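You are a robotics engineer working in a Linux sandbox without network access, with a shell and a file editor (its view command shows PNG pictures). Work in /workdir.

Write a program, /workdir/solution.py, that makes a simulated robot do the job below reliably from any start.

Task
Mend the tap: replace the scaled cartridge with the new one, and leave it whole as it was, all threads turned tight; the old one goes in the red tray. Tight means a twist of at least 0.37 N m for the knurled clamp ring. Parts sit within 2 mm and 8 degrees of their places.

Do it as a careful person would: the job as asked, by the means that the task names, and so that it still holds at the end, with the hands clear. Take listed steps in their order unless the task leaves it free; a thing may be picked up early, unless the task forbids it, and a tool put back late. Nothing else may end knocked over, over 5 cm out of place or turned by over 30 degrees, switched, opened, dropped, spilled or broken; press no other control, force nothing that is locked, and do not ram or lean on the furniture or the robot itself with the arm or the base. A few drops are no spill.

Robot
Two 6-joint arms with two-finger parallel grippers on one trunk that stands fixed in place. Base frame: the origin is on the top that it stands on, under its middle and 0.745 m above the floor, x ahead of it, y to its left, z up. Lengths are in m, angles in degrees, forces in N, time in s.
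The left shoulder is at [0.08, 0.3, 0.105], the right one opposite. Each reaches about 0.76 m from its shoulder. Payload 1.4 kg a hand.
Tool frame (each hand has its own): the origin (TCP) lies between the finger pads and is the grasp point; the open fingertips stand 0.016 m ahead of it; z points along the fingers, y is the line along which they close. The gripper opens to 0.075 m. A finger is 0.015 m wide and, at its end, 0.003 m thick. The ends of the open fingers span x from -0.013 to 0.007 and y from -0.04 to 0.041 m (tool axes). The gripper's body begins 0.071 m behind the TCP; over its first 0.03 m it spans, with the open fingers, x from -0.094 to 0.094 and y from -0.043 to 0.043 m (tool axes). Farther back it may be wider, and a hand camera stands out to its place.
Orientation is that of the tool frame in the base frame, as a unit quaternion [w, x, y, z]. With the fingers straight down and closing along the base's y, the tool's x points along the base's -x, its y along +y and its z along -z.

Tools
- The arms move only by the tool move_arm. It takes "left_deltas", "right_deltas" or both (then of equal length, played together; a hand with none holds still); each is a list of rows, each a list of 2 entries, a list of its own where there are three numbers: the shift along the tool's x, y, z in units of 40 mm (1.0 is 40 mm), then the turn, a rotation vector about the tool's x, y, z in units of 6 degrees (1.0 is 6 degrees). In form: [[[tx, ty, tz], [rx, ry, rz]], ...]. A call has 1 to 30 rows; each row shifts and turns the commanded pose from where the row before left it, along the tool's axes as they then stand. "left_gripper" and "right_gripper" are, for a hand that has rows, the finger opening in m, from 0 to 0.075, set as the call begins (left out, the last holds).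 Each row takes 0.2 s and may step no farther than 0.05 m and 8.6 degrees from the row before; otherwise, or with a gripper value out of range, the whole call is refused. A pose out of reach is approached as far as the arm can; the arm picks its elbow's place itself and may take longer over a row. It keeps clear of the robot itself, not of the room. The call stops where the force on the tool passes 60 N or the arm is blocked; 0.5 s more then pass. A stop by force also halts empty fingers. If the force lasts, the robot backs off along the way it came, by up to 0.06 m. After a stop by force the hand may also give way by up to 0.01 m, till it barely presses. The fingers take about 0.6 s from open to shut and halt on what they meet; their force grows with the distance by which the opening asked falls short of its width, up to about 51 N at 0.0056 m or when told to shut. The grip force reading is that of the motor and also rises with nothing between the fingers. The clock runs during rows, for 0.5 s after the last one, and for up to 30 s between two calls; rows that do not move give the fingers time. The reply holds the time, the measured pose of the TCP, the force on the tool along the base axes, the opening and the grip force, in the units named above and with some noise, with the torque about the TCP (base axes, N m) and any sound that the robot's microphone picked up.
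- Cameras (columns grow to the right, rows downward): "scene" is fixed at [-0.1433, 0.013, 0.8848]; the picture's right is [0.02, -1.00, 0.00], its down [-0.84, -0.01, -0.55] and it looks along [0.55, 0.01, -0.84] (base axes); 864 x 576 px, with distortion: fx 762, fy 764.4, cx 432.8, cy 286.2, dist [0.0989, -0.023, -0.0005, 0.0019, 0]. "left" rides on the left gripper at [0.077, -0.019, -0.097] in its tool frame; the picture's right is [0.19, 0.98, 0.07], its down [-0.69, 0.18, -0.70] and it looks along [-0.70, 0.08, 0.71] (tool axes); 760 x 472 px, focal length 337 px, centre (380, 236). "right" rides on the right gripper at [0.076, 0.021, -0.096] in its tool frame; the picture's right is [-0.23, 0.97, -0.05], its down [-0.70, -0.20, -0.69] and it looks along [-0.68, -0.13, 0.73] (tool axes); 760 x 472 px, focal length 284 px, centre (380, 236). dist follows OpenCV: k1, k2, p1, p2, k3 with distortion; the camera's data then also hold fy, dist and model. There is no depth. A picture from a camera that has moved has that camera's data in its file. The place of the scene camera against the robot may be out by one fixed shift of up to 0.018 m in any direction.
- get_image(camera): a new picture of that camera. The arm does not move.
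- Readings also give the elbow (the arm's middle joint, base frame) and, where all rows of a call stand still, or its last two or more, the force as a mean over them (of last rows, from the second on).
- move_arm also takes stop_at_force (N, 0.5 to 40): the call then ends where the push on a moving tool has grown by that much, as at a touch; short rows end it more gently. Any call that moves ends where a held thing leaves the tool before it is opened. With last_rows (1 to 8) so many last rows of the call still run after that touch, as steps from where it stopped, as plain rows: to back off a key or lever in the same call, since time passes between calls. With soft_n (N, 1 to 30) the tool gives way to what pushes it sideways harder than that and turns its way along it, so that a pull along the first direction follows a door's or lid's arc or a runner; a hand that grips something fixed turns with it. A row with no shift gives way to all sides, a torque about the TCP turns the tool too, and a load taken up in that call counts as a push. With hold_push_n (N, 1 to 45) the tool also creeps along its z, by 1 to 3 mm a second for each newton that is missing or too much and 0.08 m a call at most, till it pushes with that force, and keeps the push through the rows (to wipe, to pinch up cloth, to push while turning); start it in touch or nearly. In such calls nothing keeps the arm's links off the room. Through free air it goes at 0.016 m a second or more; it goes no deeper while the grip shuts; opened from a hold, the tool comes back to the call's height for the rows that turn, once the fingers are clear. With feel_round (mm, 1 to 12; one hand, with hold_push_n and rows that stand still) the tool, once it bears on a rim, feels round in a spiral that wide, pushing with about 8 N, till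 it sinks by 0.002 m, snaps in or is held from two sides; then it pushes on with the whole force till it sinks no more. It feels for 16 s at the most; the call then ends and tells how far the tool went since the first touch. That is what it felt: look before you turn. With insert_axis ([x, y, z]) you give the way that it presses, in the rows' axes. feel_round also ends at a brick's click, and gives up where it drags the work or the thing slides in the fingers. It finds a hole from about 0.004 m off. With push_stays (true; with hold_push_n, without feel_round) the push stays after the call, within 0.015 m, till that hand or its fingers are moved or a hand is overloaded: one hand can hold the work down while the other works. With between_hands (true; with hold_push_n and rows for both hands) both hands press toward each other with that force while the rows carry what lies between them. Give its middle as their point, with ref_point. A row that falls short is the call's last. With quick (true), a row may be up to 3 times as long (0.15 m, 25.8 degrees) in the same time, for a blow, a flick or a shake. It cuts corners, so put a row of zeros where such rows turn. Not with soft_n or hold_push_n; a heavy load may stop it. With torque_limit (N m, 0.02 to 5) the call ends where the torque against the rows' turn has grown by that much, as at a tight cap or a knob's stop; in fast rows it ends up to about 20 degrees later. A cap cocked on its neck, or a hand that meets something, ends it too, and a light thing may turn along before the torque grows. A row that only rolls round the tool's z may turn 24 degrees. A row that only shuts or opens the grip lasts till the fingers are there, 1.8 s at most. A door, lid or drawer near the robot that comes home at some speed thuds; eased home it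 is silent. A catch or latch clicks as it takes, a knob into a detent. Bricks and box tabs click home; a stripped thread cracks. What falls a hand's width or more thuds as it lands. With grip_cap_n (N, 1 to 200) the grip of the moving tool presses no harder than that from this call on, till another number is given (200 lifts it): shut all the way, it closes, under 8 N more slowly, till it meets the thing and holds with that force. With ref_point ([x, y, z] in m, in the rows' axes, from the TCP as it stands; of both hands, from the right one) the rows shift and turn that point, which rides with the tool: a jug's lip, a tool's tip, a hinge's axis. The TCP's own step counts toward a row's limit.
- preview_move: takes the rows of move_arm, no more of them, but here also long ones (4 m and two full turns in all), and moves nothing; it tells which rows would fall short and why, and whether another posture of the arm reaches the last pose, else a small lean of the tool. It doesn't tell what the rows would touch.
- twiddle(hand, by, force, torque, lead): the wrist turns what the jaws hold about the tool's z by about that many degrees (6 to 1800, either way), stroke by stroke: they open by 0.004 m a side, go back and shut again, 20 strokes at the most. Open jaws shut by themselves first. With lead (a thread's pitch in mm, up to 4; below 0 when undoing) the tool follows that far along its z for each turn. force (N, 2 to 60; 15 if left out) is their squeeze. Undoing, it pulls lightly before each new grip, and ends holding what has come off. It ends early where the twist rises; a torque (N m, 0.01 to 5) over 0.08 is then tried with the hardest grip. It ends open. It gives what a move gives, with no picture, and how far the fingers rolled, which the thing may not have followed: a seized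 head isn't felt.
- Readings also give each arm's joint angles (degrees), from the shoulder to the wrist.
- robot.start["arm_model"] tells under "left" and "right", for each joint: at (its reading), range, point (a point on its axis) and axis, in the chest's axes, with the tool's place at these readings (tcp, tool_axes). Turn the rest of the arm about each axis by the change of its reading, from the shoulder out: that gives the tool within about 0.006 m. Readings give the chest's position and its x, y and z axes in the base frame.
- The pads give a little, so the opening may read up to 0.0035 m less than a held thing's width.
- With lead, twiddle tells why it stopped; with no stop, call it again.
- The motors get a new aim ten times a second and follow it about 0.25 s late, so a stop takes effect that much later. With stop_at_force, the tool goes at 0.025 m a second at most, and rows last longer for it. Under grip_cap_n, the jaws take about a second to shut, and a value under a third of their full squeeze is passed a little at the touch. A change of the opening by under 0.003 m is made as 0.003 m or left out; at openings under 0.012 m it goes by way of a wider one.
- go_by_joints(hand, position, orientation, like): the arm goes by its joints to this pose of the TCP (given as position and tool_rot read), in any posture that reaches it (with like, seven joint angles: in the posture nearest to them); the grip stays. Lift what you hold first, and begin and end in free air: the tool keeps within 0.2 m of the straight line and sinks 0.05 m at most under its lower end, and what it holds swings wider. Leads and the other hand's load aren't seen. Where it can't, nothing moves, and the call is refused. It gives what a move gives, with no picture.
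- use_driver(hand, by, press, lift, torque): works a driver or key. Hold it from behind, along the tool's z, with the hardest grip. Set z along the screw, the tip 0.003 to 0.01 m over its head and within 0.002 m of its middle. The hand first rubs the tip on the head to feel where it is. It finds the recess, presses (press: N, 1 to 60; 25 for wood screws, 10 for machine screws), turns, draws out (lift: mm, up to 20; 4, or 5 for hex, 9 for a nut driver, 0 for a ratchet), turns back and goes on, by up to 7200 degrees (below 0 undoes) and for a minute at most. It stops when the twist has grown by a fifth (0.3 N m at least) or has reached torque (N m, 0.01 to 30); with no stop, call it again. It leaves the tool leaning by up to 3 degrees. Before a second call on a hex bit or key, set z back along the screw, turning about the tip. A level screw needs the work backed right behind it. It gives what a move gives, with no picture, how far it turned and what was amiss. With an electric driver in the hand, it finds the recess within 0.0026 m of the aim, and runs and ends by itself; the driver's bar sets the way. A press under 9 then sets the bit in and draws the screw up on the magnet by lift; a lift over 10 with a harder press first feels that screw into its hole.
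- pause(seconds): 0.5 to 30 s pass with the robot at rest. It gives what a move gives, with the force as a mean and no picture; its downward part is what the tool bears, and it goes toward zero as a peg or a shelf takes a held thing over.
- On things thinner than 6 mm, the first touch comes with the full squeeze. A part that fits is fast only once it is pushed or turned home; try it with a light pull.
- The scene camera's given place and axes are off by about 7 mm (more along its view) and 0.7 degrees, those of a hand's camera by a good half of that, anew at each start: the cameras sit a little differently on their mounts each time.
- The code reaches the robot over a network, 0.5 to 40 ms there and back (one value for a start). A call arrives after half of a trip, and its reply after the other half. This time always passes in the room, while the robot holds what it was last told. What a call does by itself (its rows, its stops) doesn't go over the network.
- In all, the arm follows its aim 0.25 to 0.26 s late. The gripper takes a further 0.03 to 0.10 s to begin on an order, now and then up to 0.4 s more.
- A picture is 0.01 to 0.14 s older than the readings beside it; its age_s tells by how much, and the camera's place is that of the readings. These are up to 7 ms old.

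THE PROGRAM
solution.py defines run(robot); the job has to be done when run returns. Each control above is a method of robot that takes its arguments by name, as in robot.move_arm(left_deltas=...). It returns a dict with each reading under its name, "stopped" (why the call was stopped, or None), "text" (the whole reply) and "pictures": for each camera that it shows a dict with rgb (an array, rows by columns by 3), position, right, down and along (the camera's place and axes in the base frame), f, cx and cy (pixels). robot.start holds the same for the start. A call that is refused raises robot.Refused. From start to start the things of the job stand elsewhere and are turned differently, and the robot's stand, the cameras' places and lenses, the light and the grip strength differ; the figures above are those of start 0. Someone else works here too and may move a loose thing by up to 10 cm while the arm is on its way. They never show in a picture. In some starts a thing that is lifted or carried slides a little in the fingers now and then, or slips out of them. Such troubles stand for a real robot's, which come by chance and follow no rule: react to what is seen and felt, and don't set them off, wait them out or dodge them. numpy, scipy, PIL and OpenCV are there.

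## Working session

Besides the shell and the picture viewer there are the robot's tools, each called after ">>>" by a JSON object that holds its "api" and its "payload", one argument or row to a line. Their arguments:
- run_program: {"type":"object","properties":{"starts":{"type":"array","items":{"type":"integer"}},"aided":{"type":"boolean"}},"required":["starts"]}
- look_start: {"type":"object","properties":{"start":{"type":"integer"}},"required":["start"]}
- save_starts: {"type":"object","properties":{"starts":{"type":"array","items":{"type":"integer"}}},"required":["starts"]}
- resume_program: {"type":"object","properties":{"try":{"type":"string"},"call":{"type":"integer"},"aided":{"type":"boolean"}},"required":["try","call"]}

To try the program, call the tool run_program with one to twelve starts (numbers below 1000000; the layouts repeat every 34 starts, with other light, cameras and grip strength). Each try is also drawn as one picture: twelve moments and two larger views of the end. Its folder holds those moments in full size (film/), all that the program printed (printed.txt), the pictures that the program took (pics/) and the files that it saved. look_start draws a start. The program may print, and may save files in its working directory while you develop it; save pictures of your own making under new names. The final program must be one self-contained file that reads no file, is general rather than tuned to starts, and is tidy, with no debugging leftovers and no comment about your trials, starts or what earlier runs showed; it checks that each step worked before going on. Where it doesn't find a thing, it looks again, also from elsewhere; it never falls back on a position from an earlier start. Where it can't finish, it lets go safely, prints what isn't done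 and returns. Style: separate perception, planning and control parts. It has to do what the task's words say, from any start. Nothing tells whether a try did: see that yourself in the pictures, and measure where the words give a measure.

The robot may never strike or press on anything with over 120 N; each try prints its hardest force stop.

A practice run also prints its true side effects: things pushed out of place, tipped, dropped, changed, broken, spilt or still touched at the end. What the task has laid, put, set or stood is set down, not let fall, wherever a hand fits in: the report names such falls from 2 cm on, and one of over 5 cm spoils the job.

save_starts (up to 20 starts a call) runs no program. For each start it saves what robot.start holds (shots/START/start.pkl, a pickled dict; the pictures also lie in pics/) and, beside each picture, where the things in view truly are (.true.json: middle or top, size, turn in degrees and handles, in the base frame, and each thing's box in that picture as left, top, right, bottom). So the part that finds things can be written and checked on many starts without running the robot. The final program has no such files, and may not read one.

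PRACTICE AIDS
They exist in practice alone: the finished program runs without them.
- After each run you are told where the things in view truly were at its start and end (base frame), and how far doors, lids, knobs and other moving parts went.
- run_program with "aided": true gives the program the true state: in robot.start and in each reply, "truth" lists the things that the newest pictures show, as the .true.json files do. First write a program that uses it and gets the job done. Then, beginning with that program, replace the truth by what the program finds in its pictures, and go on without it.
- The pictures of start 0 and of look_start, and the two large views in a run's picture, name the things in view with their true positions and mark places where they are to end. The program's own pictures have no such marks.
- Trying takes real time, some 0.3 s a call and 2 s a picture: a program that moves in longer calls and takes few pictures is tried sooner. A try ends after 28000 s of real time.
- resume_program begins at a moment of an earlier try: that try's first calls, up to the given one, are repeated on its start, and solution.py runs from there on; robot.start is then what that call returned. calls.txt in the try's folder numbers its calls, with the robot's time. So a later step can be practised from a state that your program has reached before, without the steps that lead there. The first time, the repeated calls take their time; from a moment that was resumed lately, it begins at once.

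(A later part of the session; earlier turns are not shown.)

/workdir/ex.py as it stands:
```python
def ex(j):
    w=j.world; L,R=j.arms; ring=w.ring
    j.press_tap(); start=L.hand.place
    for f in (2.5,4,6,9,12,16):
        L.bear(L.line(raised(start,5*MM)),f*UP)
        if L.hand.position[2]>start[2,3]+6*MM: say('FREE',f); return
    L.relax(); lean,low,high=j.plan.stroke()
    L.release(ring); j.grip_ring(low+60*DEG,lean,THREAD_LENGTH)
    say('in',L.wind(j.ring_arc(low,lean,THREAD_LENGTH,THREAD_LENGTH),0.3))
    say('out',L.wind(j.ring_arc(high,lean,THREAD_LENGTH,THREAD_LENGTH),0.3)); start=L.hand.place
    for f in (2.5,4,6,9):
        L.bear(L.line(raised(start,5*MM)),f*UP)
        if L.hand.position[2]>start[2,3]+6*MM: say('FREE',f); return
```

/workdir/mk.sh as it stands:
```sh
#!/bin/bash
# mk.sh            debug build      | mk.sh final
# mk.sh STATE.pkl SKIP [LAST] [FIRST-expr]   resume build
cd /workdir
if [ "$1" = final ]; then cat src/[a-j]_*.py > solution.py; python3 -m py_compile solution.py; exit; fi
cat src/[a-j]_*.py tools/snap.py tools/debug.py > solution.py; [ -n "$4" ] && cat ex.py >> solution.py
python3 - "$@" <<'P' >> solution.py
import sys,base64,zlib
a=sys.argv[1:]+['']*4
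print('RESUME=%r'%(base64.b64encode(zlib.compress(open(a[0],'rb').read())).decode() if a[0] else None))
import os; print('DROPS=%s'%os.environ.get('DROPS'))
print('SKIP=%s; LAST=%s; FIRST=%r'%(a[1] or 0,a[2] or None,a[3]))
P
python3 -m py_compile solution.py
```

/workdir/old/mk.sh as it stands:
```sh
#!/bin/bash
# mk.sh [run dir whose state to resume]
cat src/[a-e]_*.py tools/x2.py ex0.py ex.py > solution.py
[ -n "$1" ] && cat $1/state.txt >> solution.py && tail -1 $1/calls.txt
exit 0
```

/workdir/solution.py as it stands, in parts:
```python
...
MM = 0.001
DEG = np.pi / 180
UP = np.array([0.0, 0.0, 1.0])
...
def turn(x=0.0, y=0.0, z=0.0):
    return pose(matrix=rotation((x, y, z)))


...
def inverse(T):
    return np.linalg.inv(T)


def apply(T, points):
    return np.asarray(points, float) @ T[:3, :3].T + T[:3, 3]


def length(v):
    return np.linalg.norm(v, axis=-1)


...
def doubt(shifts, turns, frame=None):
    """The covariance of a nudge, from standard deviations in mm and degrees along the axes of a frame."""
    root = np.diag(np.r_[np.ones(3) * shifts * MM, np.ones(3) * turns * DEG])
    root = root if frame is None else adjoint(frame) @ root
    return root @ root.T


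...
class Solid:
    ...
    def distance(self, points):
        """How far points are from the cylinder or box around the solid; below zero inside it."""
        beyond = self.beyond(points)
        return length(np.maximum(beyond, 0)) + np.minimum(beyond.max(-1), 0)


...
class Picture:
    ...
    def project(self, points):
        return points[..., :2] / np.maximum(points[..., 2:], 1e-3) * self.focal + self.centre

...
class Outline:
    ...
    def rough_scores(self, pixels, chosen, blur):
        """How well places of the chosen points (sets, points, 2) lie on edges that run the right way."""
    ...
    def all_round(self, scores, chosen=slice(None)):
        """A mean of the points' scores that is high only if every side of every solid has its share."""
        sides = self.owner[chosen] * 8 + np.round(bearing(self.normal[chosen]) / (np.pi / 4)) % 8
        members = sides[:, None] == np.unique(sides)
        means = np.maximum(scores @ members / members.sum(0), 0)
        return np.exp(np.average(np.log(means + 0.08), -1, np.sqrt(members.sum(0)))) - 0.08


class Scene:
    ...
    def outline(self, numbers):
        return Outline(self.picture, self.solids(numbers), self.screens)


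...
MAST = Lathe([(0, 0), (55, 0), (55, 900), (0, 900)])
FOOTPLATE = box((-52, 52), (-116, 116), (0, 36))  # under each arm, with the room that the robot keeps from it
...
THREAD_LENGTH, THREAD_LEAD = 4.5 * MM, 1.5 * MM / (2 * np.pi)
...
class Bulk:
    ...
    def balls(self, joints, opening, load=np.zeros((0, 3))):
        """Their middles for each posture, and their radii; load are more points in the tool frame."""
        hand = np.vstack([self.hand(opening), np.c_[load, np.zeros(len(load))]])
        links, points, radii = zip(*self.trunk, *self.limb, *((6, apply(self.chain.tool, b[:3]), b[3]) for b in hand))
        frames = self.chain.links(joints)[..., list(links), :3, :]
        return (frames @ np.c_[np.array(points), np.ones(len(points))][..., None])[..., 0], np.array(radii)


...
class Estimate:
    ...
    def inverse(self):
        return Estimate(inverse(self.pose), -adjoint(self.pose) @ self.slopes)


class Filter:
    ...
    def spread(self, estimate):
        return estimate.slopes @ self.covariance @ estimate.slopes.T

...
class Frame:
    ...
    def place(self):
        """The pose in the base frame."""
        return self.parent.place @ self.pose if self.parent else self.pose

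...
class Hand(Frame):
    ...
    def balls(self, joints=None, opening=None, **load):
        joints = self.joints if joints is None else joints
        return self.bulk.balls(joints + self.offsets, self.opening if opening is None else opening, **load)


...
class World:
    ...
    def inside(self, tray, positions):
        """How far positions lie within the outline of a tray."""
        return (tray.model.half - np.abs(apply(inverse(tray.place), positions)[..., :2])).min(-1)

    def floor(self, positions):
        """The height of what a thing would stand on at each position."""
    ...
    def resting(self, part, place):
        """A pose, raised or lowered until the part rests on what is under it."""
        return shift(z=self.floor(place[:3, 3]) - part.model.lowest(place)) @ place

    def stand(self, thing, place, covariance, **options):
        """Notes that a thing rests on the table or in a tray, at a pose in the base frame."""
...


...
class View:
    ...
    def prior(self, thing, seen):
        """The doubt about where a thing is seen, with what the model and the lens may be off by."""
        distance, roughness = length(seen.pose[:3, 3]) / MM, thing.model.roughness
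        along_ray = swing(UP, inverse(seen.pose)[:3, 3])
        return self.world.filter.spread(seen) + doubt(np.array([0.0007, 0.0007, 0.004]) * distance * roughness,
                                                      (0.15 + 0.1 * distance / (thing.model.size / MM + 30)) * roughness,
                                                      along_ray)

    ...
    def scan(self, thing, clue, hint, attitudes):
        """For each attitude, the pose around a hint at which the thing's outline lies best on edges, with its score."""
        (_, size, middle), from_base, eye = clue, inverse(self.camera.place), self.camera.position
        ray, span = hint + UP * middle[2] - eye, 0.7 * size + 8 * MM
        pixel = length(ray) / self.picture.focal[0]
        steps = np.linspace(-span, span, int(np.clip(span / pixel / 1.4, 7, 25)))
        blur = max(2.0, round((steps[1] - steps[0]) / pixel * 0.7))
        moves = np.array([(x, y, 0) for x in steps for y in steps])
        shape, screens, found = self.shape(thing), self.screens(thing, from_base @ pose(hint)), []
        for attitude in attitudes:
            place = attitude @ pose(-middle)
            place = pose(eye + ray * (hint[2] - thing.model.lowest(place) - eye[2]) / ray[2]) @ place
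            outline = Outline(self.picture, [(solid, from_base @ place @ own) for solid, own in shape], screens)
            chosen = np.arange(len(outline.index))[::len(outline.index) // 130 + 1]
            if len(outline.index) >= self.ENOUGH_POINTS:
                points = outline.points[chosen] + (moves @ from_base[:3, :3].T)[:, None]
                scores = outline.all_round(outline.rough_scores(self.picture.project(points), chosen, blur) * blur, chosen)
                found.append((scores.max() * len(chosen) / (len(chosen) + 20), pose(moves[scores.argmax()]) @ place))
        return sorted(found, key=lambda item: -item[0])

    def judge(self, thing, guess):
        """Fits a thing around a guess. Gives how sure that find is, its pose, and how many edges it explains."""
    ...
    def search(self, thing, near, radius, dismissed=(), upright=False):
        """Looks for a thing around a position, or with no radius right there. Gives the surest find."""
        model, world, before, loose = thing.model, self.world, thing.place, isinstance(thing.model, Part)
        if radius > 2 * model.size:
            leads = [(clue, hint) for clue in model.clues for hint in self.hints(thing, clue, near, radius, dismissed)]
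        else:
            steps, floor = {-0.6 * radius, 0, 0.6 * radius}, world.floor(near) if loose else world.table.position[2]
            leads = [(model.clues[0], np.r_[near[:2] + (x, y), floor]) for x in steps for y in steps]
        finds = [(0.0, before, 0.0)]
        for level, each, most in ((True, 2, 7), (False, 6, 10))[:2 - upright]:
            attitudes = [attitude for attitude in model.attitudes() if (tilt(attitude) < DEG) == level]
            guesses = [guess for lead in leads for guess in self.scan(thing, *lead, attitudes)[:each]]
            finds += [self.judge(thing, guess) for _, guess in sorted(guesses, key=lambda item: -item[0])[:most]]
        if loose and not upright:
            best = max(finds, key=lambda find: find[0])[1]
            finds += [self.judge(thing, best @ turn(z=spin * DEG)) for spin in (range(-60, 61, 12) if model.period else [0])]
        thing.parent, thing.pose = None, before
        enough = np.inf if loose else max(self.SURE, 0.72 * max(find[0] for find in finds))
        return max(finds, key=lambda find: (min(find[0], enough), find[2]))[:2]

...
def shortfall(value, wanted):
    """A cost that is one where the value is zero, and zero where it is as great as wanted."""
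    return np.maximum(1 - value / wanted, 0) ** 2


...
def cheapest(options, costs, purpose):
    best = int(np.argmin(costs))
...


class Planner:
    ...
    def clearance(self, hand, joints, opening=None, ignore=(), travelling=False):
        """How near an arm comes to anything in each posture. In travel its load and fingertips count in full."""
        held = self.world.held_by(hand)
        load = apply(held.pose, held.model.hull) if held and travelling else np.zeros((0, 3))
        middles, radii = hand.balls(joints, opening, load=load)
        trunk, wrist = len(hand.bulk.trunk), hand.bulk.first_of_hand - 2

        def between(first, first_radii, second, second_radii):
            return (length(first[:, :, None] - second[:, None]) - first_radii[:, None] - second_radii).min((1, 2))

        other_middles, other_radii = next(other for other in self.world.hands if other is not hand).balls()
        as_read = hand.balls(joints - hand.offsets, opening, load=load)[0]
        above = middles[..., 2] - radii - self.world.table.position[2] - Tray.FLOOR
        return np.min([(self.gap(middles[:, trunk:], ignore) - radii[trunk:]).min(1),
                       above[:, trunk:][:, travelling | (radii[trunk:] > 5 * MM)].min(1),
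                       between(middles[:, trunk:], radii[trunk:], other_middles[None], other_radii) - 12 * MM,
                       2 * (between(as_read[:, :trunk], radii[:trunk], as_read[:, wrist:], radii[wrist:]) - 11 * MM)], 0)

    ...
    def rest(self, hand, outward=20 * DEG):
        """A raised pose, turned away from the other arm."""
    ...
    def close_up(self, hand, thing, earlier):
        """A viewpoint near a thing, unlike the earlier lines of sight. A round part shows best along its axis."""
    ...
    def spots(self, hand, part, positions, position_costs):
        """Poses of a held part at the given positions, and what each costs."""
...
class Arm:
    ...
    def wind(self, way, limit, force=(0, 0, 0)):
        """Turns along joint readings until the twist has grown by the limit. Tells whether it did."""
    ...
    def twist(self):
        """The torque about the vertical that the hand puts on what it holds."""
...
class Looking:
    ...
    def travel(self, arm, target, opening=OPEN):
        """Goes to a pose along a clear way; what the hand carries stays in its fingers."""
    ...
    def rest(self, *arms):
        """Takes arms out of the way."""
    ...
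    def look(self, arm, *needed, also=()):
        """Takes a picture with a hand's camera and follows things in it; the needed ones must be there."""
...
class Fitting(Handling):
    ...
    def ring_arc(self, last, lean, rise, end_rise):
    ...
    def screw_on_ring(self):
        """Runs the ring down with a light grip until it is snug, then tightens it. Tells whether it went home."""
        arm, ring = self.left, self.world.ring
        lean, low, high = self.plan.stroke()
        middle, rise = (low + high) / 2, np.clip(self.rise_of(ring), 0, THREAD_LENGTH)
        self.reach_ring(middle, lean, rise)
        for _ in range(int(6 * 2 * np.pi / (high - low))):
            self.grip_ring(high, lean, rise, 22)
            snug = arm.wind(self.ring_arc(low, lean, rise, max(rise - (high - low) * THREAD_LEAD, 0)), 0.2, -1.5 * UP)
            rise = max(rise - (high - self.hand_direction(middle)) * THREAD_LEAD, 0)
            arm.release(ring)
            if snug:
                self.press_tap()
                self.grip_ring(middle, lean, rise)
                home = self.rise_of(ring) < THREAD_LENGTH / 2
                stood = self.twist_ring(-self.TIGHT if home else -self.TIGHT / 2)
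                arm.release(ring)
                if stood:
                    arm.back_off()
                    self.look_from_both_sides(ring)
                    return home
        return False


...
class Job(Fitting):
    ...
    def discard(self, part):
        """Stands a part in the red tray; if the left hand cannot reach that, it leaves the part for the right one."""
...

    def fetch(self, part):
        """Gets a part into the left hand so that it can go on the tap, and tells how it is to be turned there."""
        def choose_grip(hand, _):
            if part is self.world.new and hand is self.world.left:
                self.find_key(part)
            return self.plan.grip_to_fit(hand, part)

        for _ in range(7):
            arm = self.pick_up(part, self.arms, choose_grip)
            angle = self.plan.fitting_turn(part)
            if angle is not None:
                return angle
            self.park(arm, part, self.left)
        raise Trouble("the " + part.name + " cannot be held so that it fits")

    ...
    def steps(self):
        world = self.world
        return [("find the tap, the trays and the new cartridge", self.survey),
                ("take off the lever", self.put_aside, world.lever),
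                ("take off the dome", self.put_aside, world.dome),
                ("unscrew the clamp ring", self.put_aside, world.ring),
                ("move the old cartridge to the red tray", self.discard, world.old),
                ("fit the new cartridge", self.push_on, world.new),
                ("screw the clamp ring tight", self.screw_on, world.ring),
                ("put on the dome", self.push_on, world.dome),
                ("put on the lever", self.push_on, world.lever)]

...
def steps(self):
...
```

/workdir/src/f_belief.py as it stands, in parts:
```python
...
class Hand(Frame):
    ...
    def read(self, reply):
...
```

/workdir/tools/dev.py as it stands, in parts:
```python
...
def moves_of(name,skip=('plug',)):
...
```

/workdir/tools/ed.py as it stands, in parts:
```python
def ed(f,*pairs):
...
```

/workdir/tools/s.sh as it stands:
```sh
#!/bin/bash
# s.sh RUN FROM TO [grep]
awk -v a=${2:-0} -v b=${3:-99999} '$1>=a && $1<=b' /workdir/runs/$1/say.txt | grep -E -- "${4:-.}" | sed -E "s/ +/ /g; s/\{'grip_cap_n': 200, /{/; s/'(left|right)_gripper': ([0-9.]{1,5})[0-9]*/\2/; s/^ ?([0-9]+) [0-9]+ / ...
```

>>> {"api": "resume_program", "payload": {
  "try": "031_start44",
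  "call": 228,
  "aided": true
}}

```text
start 44: the program ran to its end; ended at 497 s after 73 calls; force stops 0; side effects: none; picture: runs/033_start44/film.png
truly, at the start (base frame, m): spare basin mixer middle [0.236, 0.049, 0.051], turned -91.0 degrees; new cartridge middle [0.251, 0.216, 0.029], turned -26.0 degrees; dome cover middle [0.268, 0.048, 0.112], turned -91.0 degrees; mixer lever middle [0.235, 0.049, 0.148], turned -91.0 degrees; lever plug middle [0.268, 0.048, 0.158], turned -91.0 degrees; red tray top [0.321, -0.14, -0.005], turned -76.0 degrees; mixer leaflet middle [0.557, 0.28, 0.124], turned -90.0 degrees; grey spares tray middle [0.301, 0.268, -0.003], turned -86.0 degrees; red tray middle [0.321, -0.14, 0.005], turned -76.0 degrees; orange t-shirt middle [0.558, -0.159, 0.013], its own corners (two of the hem, then the upper outer ends) [[0.608, -0.135, -0.006], [0.554, -0.165, -0.007], [0.525, -0.097, -0.008], [0.604, -0.273, -0.007]], the middle of its top edge [0.513, -0.194, -0.007], 22% lying open
truly, at the end (base frame, m): spare basin mixer middle [0.236, 0.051, 0.051], turned -91.0 degrees; new cartridge middle [0.267, 0.051, 0.112], turned -90.0 degrees; knurled clamp ring middle [0.265, 0.314, 0.003], turned 33.0 degrees; dome cover middle [0.391, 0.108, 0.008], turned -56.0 degrees; mixer lever middle [0.346, 0.27, 0.012], turned -25.0 degrees; lever plug middle [0.359, 0.3, 0.022], turned -25.0 degrees; scaled cartridge middle [0.31, -0.151, 0.029], turned -61.0 degrees; red tray top [0.321, -0.14, -0.005], turned -76.0 degrees; grey spares tray middle [0.301, 0.268, -0.003], turned -86.0 degrees; mixer leaflet middle [0.557, 0.28, 0.124], turned -90.0 degrees; red tray middle [0.321, -0.14, 0.005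], turned -76.0 degrees; orange t-shirt middle [0.558, -0.159, 0.013], its own corners (two of the hem, then the upper outer ends) [[0.608, -0.135, -0.006], [0.554, -0.165, -0.007], [0.525, -0.097, -0.008], [0.604, -0.273, -0.007]], the middle of its top edge [0.513, -0.194, -0.007], 22% lying open
The tap is mended.
```

```bash
cd /workdir && ./mk.sh runs/031_start42/state_188.pkl 4 5
```

```text
(no output)
```

>>> {"api": "resume_program", "payload": {
  "try": "031_start42",
  "call": 188,
  "aided": true
}}

```text
start 42: the program ran to its end; ended at 390 s after 21 calls; force stops 0; side effects: none; picture: runs/034_start42/film.png
truly, at the start (base frame, m): spare basin mixer middle [0.371, 0.102, 0.052], turned -68.0 degrees; new cartridge middle [0.234, 0.296, 0.03], turned -72.0 degrees; dome cover middle [0.4, 0.114, 0.113], turned -68.0 degrees; mixer lever middle [0.369, 0.101, 0.149], turned -68.0 degrees; lever plug middle [0.4, 0.114, 0.159], turned -68.0 degrees; scaled cartridge middle [0.399, 0.113, 0.112], turned -68.0 degrees; red tray top [0.37, -0.106, -0.004], turned -138.0 degrees; grey spares tray middle [0.329, 0.328, -0.002], turned -90.0 degrees; mixer leaflet middle [0.593, 0.217, 0.125], turned -85.0 degrees; red tray middle [0.37, -0.106, 0.006], turned -138.0 degrees; orange t-shirt middle [0.599, -0.097, 0.014], its own corners (two of the hem, then the upper outer ends) [[0.647, -0.07, -0.005], [0.595, -0.103, -0.006], [0.561, -0.038, -0.007], [0.652, -0.208, -0.006]], the middle of its top edge [0.556, -0.136, -0.006], 22% lying open
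truly, at the end (base frame, m): spare basin mixer middle [0.371, 0.102, 0.052], turned -68.0 degrees; new cartridge middle [0.234, 0.296, 0.03], turned -72.0 degrees; knurled clamp ring middle [0.295, 0.377, 0.004], turned -4.0 degrees; dome cover middle [0.2, 0.183, 0.009], turned 118.0 degrees; mixer lever middle [0.333, 0.272, 0.013], turned -42.0 degrees; lever plug middle [0.355, 0.297, 0.023], turned -42.0 degrees; grey spares tray middle [0.33, 0.328, -0.002], turned -90.0 degrees; red tray middle [0.37, -0.106, 0.006], turned -138.0 degrees; mixer leaflet middle [0.594, 0.218, 0.125], turned -84.0 degrees
The tap is mended.
```

```bash
cd /workdir; W=130 tools/s.sh 034_start42 189 220 '>|old|!!' | tail -14; awk 'length>120{print FILENAME":"FNR": "length}' src/*.py | wc -l; awk 'length>120{print FILENAME":"FNR": "$0}' src/*.py; cat src/a_geom.py
```

```text
193 >close_on right old cartridge _
195 >rest left
195 >set_down right old cartridge _ red tray
197 see r old cartridge 0.56/0.57 n194 d[-0.5 0.1 0.5 1.6 2.3 -0.5] held[22.7 -0.1 22.1 0.1 74.7 0.1]
203 >inspect old cartridge
203 >rest left
205 search right old cartridge 0.62 [375 -113 -7 0 0 148]
205 see r old cartridge 0.61/0.61 n298 d[0.5 1.4 0.7 -0.1 0.2 0.7] err[5 -8 -3 179]
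207 search right old cartridge 0.55 [374 -113 -7 0 0 148]
207 see r old cartridge 0.59/0.60 n301 d[0.5 0.8 0.5 0 -0.1 -1.8] err[4 -8 -3 177]
208 see r old cartridge 0.59/0.59 n301 d[0 0.1 0.1 -0.1 -0.1 -0.1] err[4 -8 -3 176]
208 >withdraw
208 >rest left
208 >rest right
14
src/e_arm.py:79:         self.limb += [(4, apply(chain.tool, np.array(point) * MM), 0.035) for point in ((-108, 0, -165), (-85, 0, -210))]
src/g_eyes.py:52:                                                       (0.15 + 0.1 * distance / (thing.model.size / MM + 30)) * roughness,
src/g_eyes.py:153:                 scores = outline.all_round(outline.rough_scores(self.picture.project(points), chosen, blur) * blur, chosen)
src/g_eyes.py:186:             finds += [self.judge(thing, best @ turn(z=spin * DEG)) for spin in (range(-60, 61, 12) if model.period else [0])]
src/h_plan.py:56:         gaps = np.min([MAST.distance(points), *(FOOTPLATE.distance(points - h.chain.foot) for h in self.world.hands)], 0)
src/h_plan.py:79:                        2 * (between(as_read[:, :trunk], radii[:trunk], as_read[:, wrist:], radii[wrist:]) - 11 * MM)], 0)
src/h_plan.py:162:         return cheapest(options, costs + 3 * choices[:, 0] ** 2 - 4 * choices[:, 1] - 0.3 * choices[:, 2], "hold the tap")
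src/h_plan.py:268:         positions, hull, grip = np.c_[positions[:, :2], self.world.floor(positions)], part.model.hull, inverse(part.pose)
src/h_plan.py:291:         places, costs = self.spots(hand, part, positions, 10 * length(positions - tray.position) + 9 * shortfall(room, 0.06))
src/i_control.py:82:             return np.r_[0, np.cumsum(np.maximum(length(steps[:, :3]) / pace[0], length(steps[:, 3:]) / pace[1]) + 1e-9)]
src/j_job.py:86:             elif any(length(thing.middle - middle) < 0.01 and thing.place[:3, 2] @ axis > 0.97 for middle, axis in finds):
src/j_job.py:228:         world.stand(part, world.resting(part, there), doubt(3, 4) if part.makeshift else doubt((1, 1, 0.5), (0.2, 0.2, 2)),
src/j_job.py:434:         """Loosens a tight ring with a firm twist. One that is caught at the start of its thread is turned in a little."""
src/j_job.py:451:             stuck = arm.wind(self.ring_arc(high, lean, rise, min(rise + (high - low) * THREAD_LEAD, THREAD_LENGTH)), 0.3)
"""Mends a basin mixer: takes it apart, swaps the cartridge and puts it together again.

The left hand does the work. The right hand holds the tap down and watches from the side. Everything is
found by fitting models to the edges in the pictures, and one Kalman filter keeps what is known about the
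things, the cameras and the errors of the arms.
"""
import contextlib
import copy
import itertools

import cv2
import numpy as np
from scipy import ndimage
from scipy.spatial import ConvexHull
from scipy.spatial.transform import Rotation

MM = 0.001
DEG = np.pi / 180
UP = np.array([0.0, 0.0, 1.0])


class Trouble(Exception):
    """A step did not work."""


# ======================================================================================
# Geometry: a pose is a 4 x 4 matrix, in metres and radians
# ======================================================================================

def rotation(vector):
    return cv2.Rodrigues(np.asarray(vector, float))[0]


def rotation_vector(T):
    return Rotation.from_matrix(T[..., :3, :3]).as_rotvec()


def pose(position=(0, 0, 0), matrix=None):
    result = np.eye(4)
    result[:3, 3] = position
    if matrix is not None:
        result[:3, :3] = matrix
    return result


def shift(x=0.0, y=0.0, z=0.0):
    return pose((x, y, z))


def turn(x=0.0, y=0.0, z=0.0):
    return pose(matrix=rotation((x, y, z)))


def nudge(six):
    """The pose made of a shift (first three numbers) and a rotation vector (last three)."""
    return pose(six[:3], rotation(six[3:6]))


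def as_six(T):
    return np.concatenate([T[..., :3, 3], rotation_vector(T)], -1)


def inverse(T):
    return np.linalg.inv(T)


def apply(T, points):
    return np.asarray(points, float) @ T[:3, :3].T + T[:3, 3]


def length(v):
    return np.linalg.norm(v, axis=-1)


def unit(v):
    return v / (np.linalg.norm(v, axis=-1, keepdims=True) + 1e-12)


def skew(v):
    return np.array([[0, -v[2], v[1]], [v[2], 0, -v[0]], [-v[1], v[0], 0]])


def adjoint(T):
    """Turns a small nudge in the frame T into the same nudge in the frame in which T is given."""
    R = T[:3, :3]
    return np.block([[R, skew(T[:3, 3]) @ R], [np.zeros((3, 3)), R]])


def doubt(shifts, turns, frame=None):
    """The covariance of a nudge, from standard deviations in mm and degrees along the axes of a frame."""
    root = np.diag(np.r_[np.ones(3) * shifts * MM, np.ones(3) * turns * DEG])
    root = root if frame is None else adjoint(frame) @ root
    return root @ root.T


def wrap(angle, period=2 * np.pi):
    return (angle + period / 2) % period - period / 2


def heading(T):
    """How far an upright frame is turned about z."""
    return np.arctan2(T[1, 0] - T[0, 1], T[0, 0] + T[1, 1])


def bearing(v):
    return np.arctan2(v[..., 1], v[..., 0])


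def tilt(T):
    return np.arccos(np.clip(T[2, 2], -1, 1))


def swing(start, end):
    """The smallest turn that takes one direction into another."""
    axis = np.cross(start, end)
    return turn(*unit(axis) * np.arctan2(length(axis), np.dot(start, end)))


def blend(A, B, share):
    """The pose that share of the way from A to B."""
    step = rotation_vector(inverse(A) @ B)
    return pose(A[:3, 3] + share * (B[:3, 3] - A[:3, 3]), A[:3, :3] @ rotation(share * step))


def leaning(direction, lean):
    """The tool's orientation with the fingers leaning from straight down toward a direction."""
    return turn(z=direction) @ turn(y=np.pi - lean)
```

```bash
cd /workdir && cat > /tmp/v.py <<'E'
exec(open('/workdir/tools/dev.py').read())
for d in sorted(glob.glob('/workdir/runs/02[356]_*'))+sorted(glob.glob('/workdir/runs/031_*')):
    try: moves_of(os.path.basename(d))
    except Exception as e: print(d,e)
E
export OMP_NUM_THREADS=1 OPENBLAS_NUM_THREADS=1; python3 /tmp/v.py 2>&1 | grep -v -E 'lever|dome|ring' | cut -c1-120 | head -50; sed -n 315,335p src/j_job.py
```

```text
023_start1 173 -> 178 new cartridge [ 0.  0. 24.]
023_start3 156 -> 161 new cartridge [ 0. -1. 25.]
023_start6 182 -> 187 new cartridge [-3.  0. 23.]
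023_start6 313 -> 322 spare basin mixer [1. 4. 0.]
023_start6 322 -> 333 spare basin mixer [-19.  10.   0.]
023_start6 337 -> 343 spare basin mixer [ 5. -6.  0.]
023_start6 602 -> 611 spare basin mixer [-3.  7.  0.]
023_start7 170 -> 175 new cartridge [-1.  0. 24.]
023_start7 301 -> 346 spare basin mixer [-5. 15.  0.]
025_start1 297 -> 342 spare basin mixer [-14.  27.   0.]
025_start11 348 -> 386 spare basin mixer [-5. 15.  0.]
025_start14 180 -> 186 new cartridge [-2. -1. 23.]
025_start14 295 -> 320 spare basin mixer [-5.  5.  0.]
025_start14 463 -> 509 spare basin mixer [-11.   3.   0.]
025_start15 164 -> 169 new cartridge [-2.  0. 24.]
025_start6 180 -> 185 new cartridge [-2.  0. 23.]
026_start17 147 -> 152 new cartridge [ 0.  1. 23.]
026_start19 151 -> 156 new cartridge [-1.  0. 24.]
026_start20 170 -> 175 new cartridge [ 0.  1. 13.]
026_start23 144 -> 149 new cartridge [-2. -1. 23.]
031_start40 207 -> 212 new cartridge [-3.  0. 23.]
031_start41 200 -> 205 new cartridge [-1.  1. 25.]
031_start44 200 -> 205 new cartridge [-2.  1. 26.]
031_start44 207 -> 220 new cartridge [115.  -3. -41.]
031_start45 333 -> 338 new cartridge [-3.  0. 24.]
031_start47 107 -> 117 red tray [ 1. -5.  0.]
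031_start47 161 -> 166 new cartridge [-2.  1. 24.]
    def start_on(self, part, angle):
        """Lowers a part until it has begun to fit. If it lands on the rim, it is tipped and drawn over that."""
        arm, rim, tip = self.left, part.model.travel, (-5 if part is self.world.new else 5) * DEG

        def lower(side, rise, offset, share, down, drag=0.0):
            aside = turn(z=side) @ shift(offset * MM) @ turn(y=share * tip) @ turn(z=-side)
            way = arm.line(self.over_seat(part, angle, rim + rise * MM, aside))
            arm.bear(way, -down * UP - drag * (self.tap.place @ turn(z=angle + side))[:3, 0], SLOW)
            return self.rise_of(part) < rim - 3.5 * MM

        if lower(0, -3, 0, 0, 2.5) or lower(0, -4, 0, 0, 6):
            return
        for side in (45 + 135 * np.arange(7)) * DEG:
            lower(side, 5, 3, 1, 0)
            self.look_from_both_sides(part)
            lower(side, -1, 3, 1, 2)
            lower(side, -3, -1, 1, 3, 4)
            if lower(side, -6, 0, 0, 3, 2) or lower(side, -6, 0, 0, 6):
                return
        raise Trouble("the " + part.name + " does not go on")
```

```bash
cd /workdir && cat > /tmp/e.py <<'E'
exec(open('/workdir/tools/ed.py').read())
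ed('e','''        self.limb += [(4, apply(chain.tool, np.array(point) * MM), 0.035) for point in ((-108, 0, -165), (-85, 0, -210))]''',
'''        self.limb += [(4, apply(chain.tool, point), 0.035) for point in ((-0.108, 0, -0.165), (-0.085, 0, -0.21))]''')
ed('g','''        return self.world.filter.spread(seen) + doubt(np.array([0.0007, 0.0007, 0.004]) * distance * roughness,
                                                      (0.15 + 0.1 * distance / (thing.model.size / MM + 30)) * roughness,
                                                      along_ray)''',
'''        shifts = np.array([0.0007, 0.0007, 0.004]) * distance
        turns = 0.15 + 0.1 * distance / (thing.model.size / MM + 30)
        return self.world.filter.spread(seen) + doubt(shifts * roughness, turns * roughness, along_ray)''',
'''                points = outline.points[chosen] + (moves @ from_base[:3, :3].T)[:, None]
                scores = outline.all_round(outline.rough_scores(self.picture.project(points), chosen, blur) * blur, chosen)''',
'''                pixels = self.picture.project(outline.points[chosen] + (moves @ from_base[:3, :3].T)[:, None])
                scores = outline.all_round(outline.rough_scores(pixels, chosen, blur) * blur, chosen)''',
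'''            best = max(finds, key=lambda find: find[0])[1]
            finds += [self.judge(thing, best @ turn(z=spin * DEG)) for spin in (range(-60, 61, 12) if model.period else [0])]''',
'''            best, spins = max(finds, key=lambda find: find[0])[1], range(-60, 61, 12) if model.period else [0]
            finds += [self.judge(thing, best @ turn(z=spin * DEG)) for spin in spins]''')
ed('h','''        gaps = np.min([MAST.distance(points), *(FOOTPLATE.distance(points - h.chain.foot) for h in self.world.hands)], 0)
''','''        gaps = MAST.distance(points)
        for hand in self.world.hands:
            gaps = np.minimum(gaps, FOOTPLATE.distance(points - hand.chain.foot))
''',
'''        as_read = hand.balls(joints - hand.offsets, opening, load=load)[0]
''','''        as_read = hand.balls(joints - hand.offsets, opening, load=load)[0]
        from_itself = between(as_read[:, :trunk], radii[:trunk], as_read[:, wrist:], radii[wrist:])
''',
'''2 * (between(as_read[:, :trunk], radii[:trunk], as_read[:, wrist:], radii[wrist:]) - 11 * MM)], 0)''','''2 * (from_itself - 11 * MM)], 0)''',
'''        return cheapest(options, costs + 3 * choices[:, 0] ** 2 - 4 * choices[:, 1] - 0.3 * choices[:, 2], "hold the tap")''',
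'''        costs += 3 * choices[:, 0] ** 2 - 4 * choices[:, 1] - 0.3 * choices[:, 2]
        return cheapest(options, costs, "hold the tap")''',
'''        positions, hull, grip = np.c_[positions[:, :2], self.world.floor(positions)], part.model.hull, inverse(part.pose)
''','''        positions = np.c_[positions[:, :2], self.world.floor(positions)]
        hull, grip = part.model.hull, inverse(part.pose)
''',
'''        places, costs = self.spots(hand, part, positions, 10 * length(positions - tray.position) + 9 * shortfall(room, 0.06))''',
'''        costs = 10 * length(positions - tray.position) + 9 * shortfall(room, 0.06)
        places, costs = self.spots(hand, part, positions, costs)''')
ed('i','''            return np.r_[0, np.cumsum(np.maximum(length(steps[:, :3]) / pace[0], length(steps[:, 3:]) / pace[1]) + 1e-9)]''',
'''            rows = np.maximum(length(steps[:, :3]) / pace[0], length(steps[:, 3:]) / pace[1])
            return np.r_[0, np.cumsum(rows + 1e-9)]''')
ed('j','''            elif any(length(thing.middle - middle) < 0.01 and thing.place[:3, 2] @ axis > 0.97 for middle, axis in finds):''',
'''            elif any(length(thing.middle - spot) < 0.01 and thing.place[:3, 2] @ axis > 0.97 for spot, axis in finds):''',
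'''        world.stand(part, world.resting(part, there), doubt(3, 4) if part.makeshift else doubt((1, 1, 0.5), (0.2, 0.2, 2)),
                    inherited=(1, 1, 0, 0, 0, 1))''',
'''        settling = doubt(3, 4) if part.makeshift else doubt((1, 1, 0.5), (0.2, 0.2, 2))
        world.stand(part, world.resting(part, there), settling, inherited=(1, 1, 0, 0, 0, 1))''',
'''Loosens a tight ring with a firm twist. One that is caught at the start of its thread is turned in a little.''',
'''Loosens a tight ring with a firm twist. One caught at the start of its thread is turned in a little.''',
'''            stuck = arm.wind(self.ring_arc(high, lean, rise, min(rise + (high - low) * THREAD_LEAD, THREAD_LENGTH)), 0.3)''',
'''            end_rise = min(rise + (high - low) * THREAD_LEAD, THREAD_LENGTH)
            stuck = arm.wind(self.ring_arc(high, lean, rise, end_rise), 0.3)''',
'''            snug = arm.wind(self.ring_arc(low, lean, rise, max(rise - (high - low) * THREAD_LEAD, 0)), 0.2, -1.5 * UP)''',
'''            end_rise = max(rise - (high - low) * THREAD_LEAD, 0)
            snug = arm.wind(self.ring_arc(low, lean, rise, end_rise), 0.2, -1.5 * UP)''',
'''    def fetch(self, part):''','''    def confirm_discarded(self, part):
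        """Looks whether a part is still in the red tray, and otherwise puts it there again."""
        if part.parent is self.world.table and self.world.inside(self.world.red_tray, part.position) > 0:
            self.rest(self.right, self.left)
            self.travel(self.right, self.plan.close_up(self.world.right, part, []))
            self.look(self.right, self.world.red_tray, part)
        self.discard(part)

    def fetch(self, part):''',
'''                ("put on the lever", self.push_on, world.lever)]''','''                ("put on the lever", self.push_on, world.lever),
                ("check that the old cartridge is still in the red tray", self.confirm_discarded, world.old)]''')
E
python3 /tmp/e.py; awk 'length>120{print FILENAME":"FNR": "$0}' src/*.py; ./mk.sh && tail -2 solution.py; python3 -m pyflakes solution.py 2>&1 | head -3
```

```text
DROPS=None
SKIP=0; LAST=None; FIRST=''
python3.13: No module named pyflakes
```

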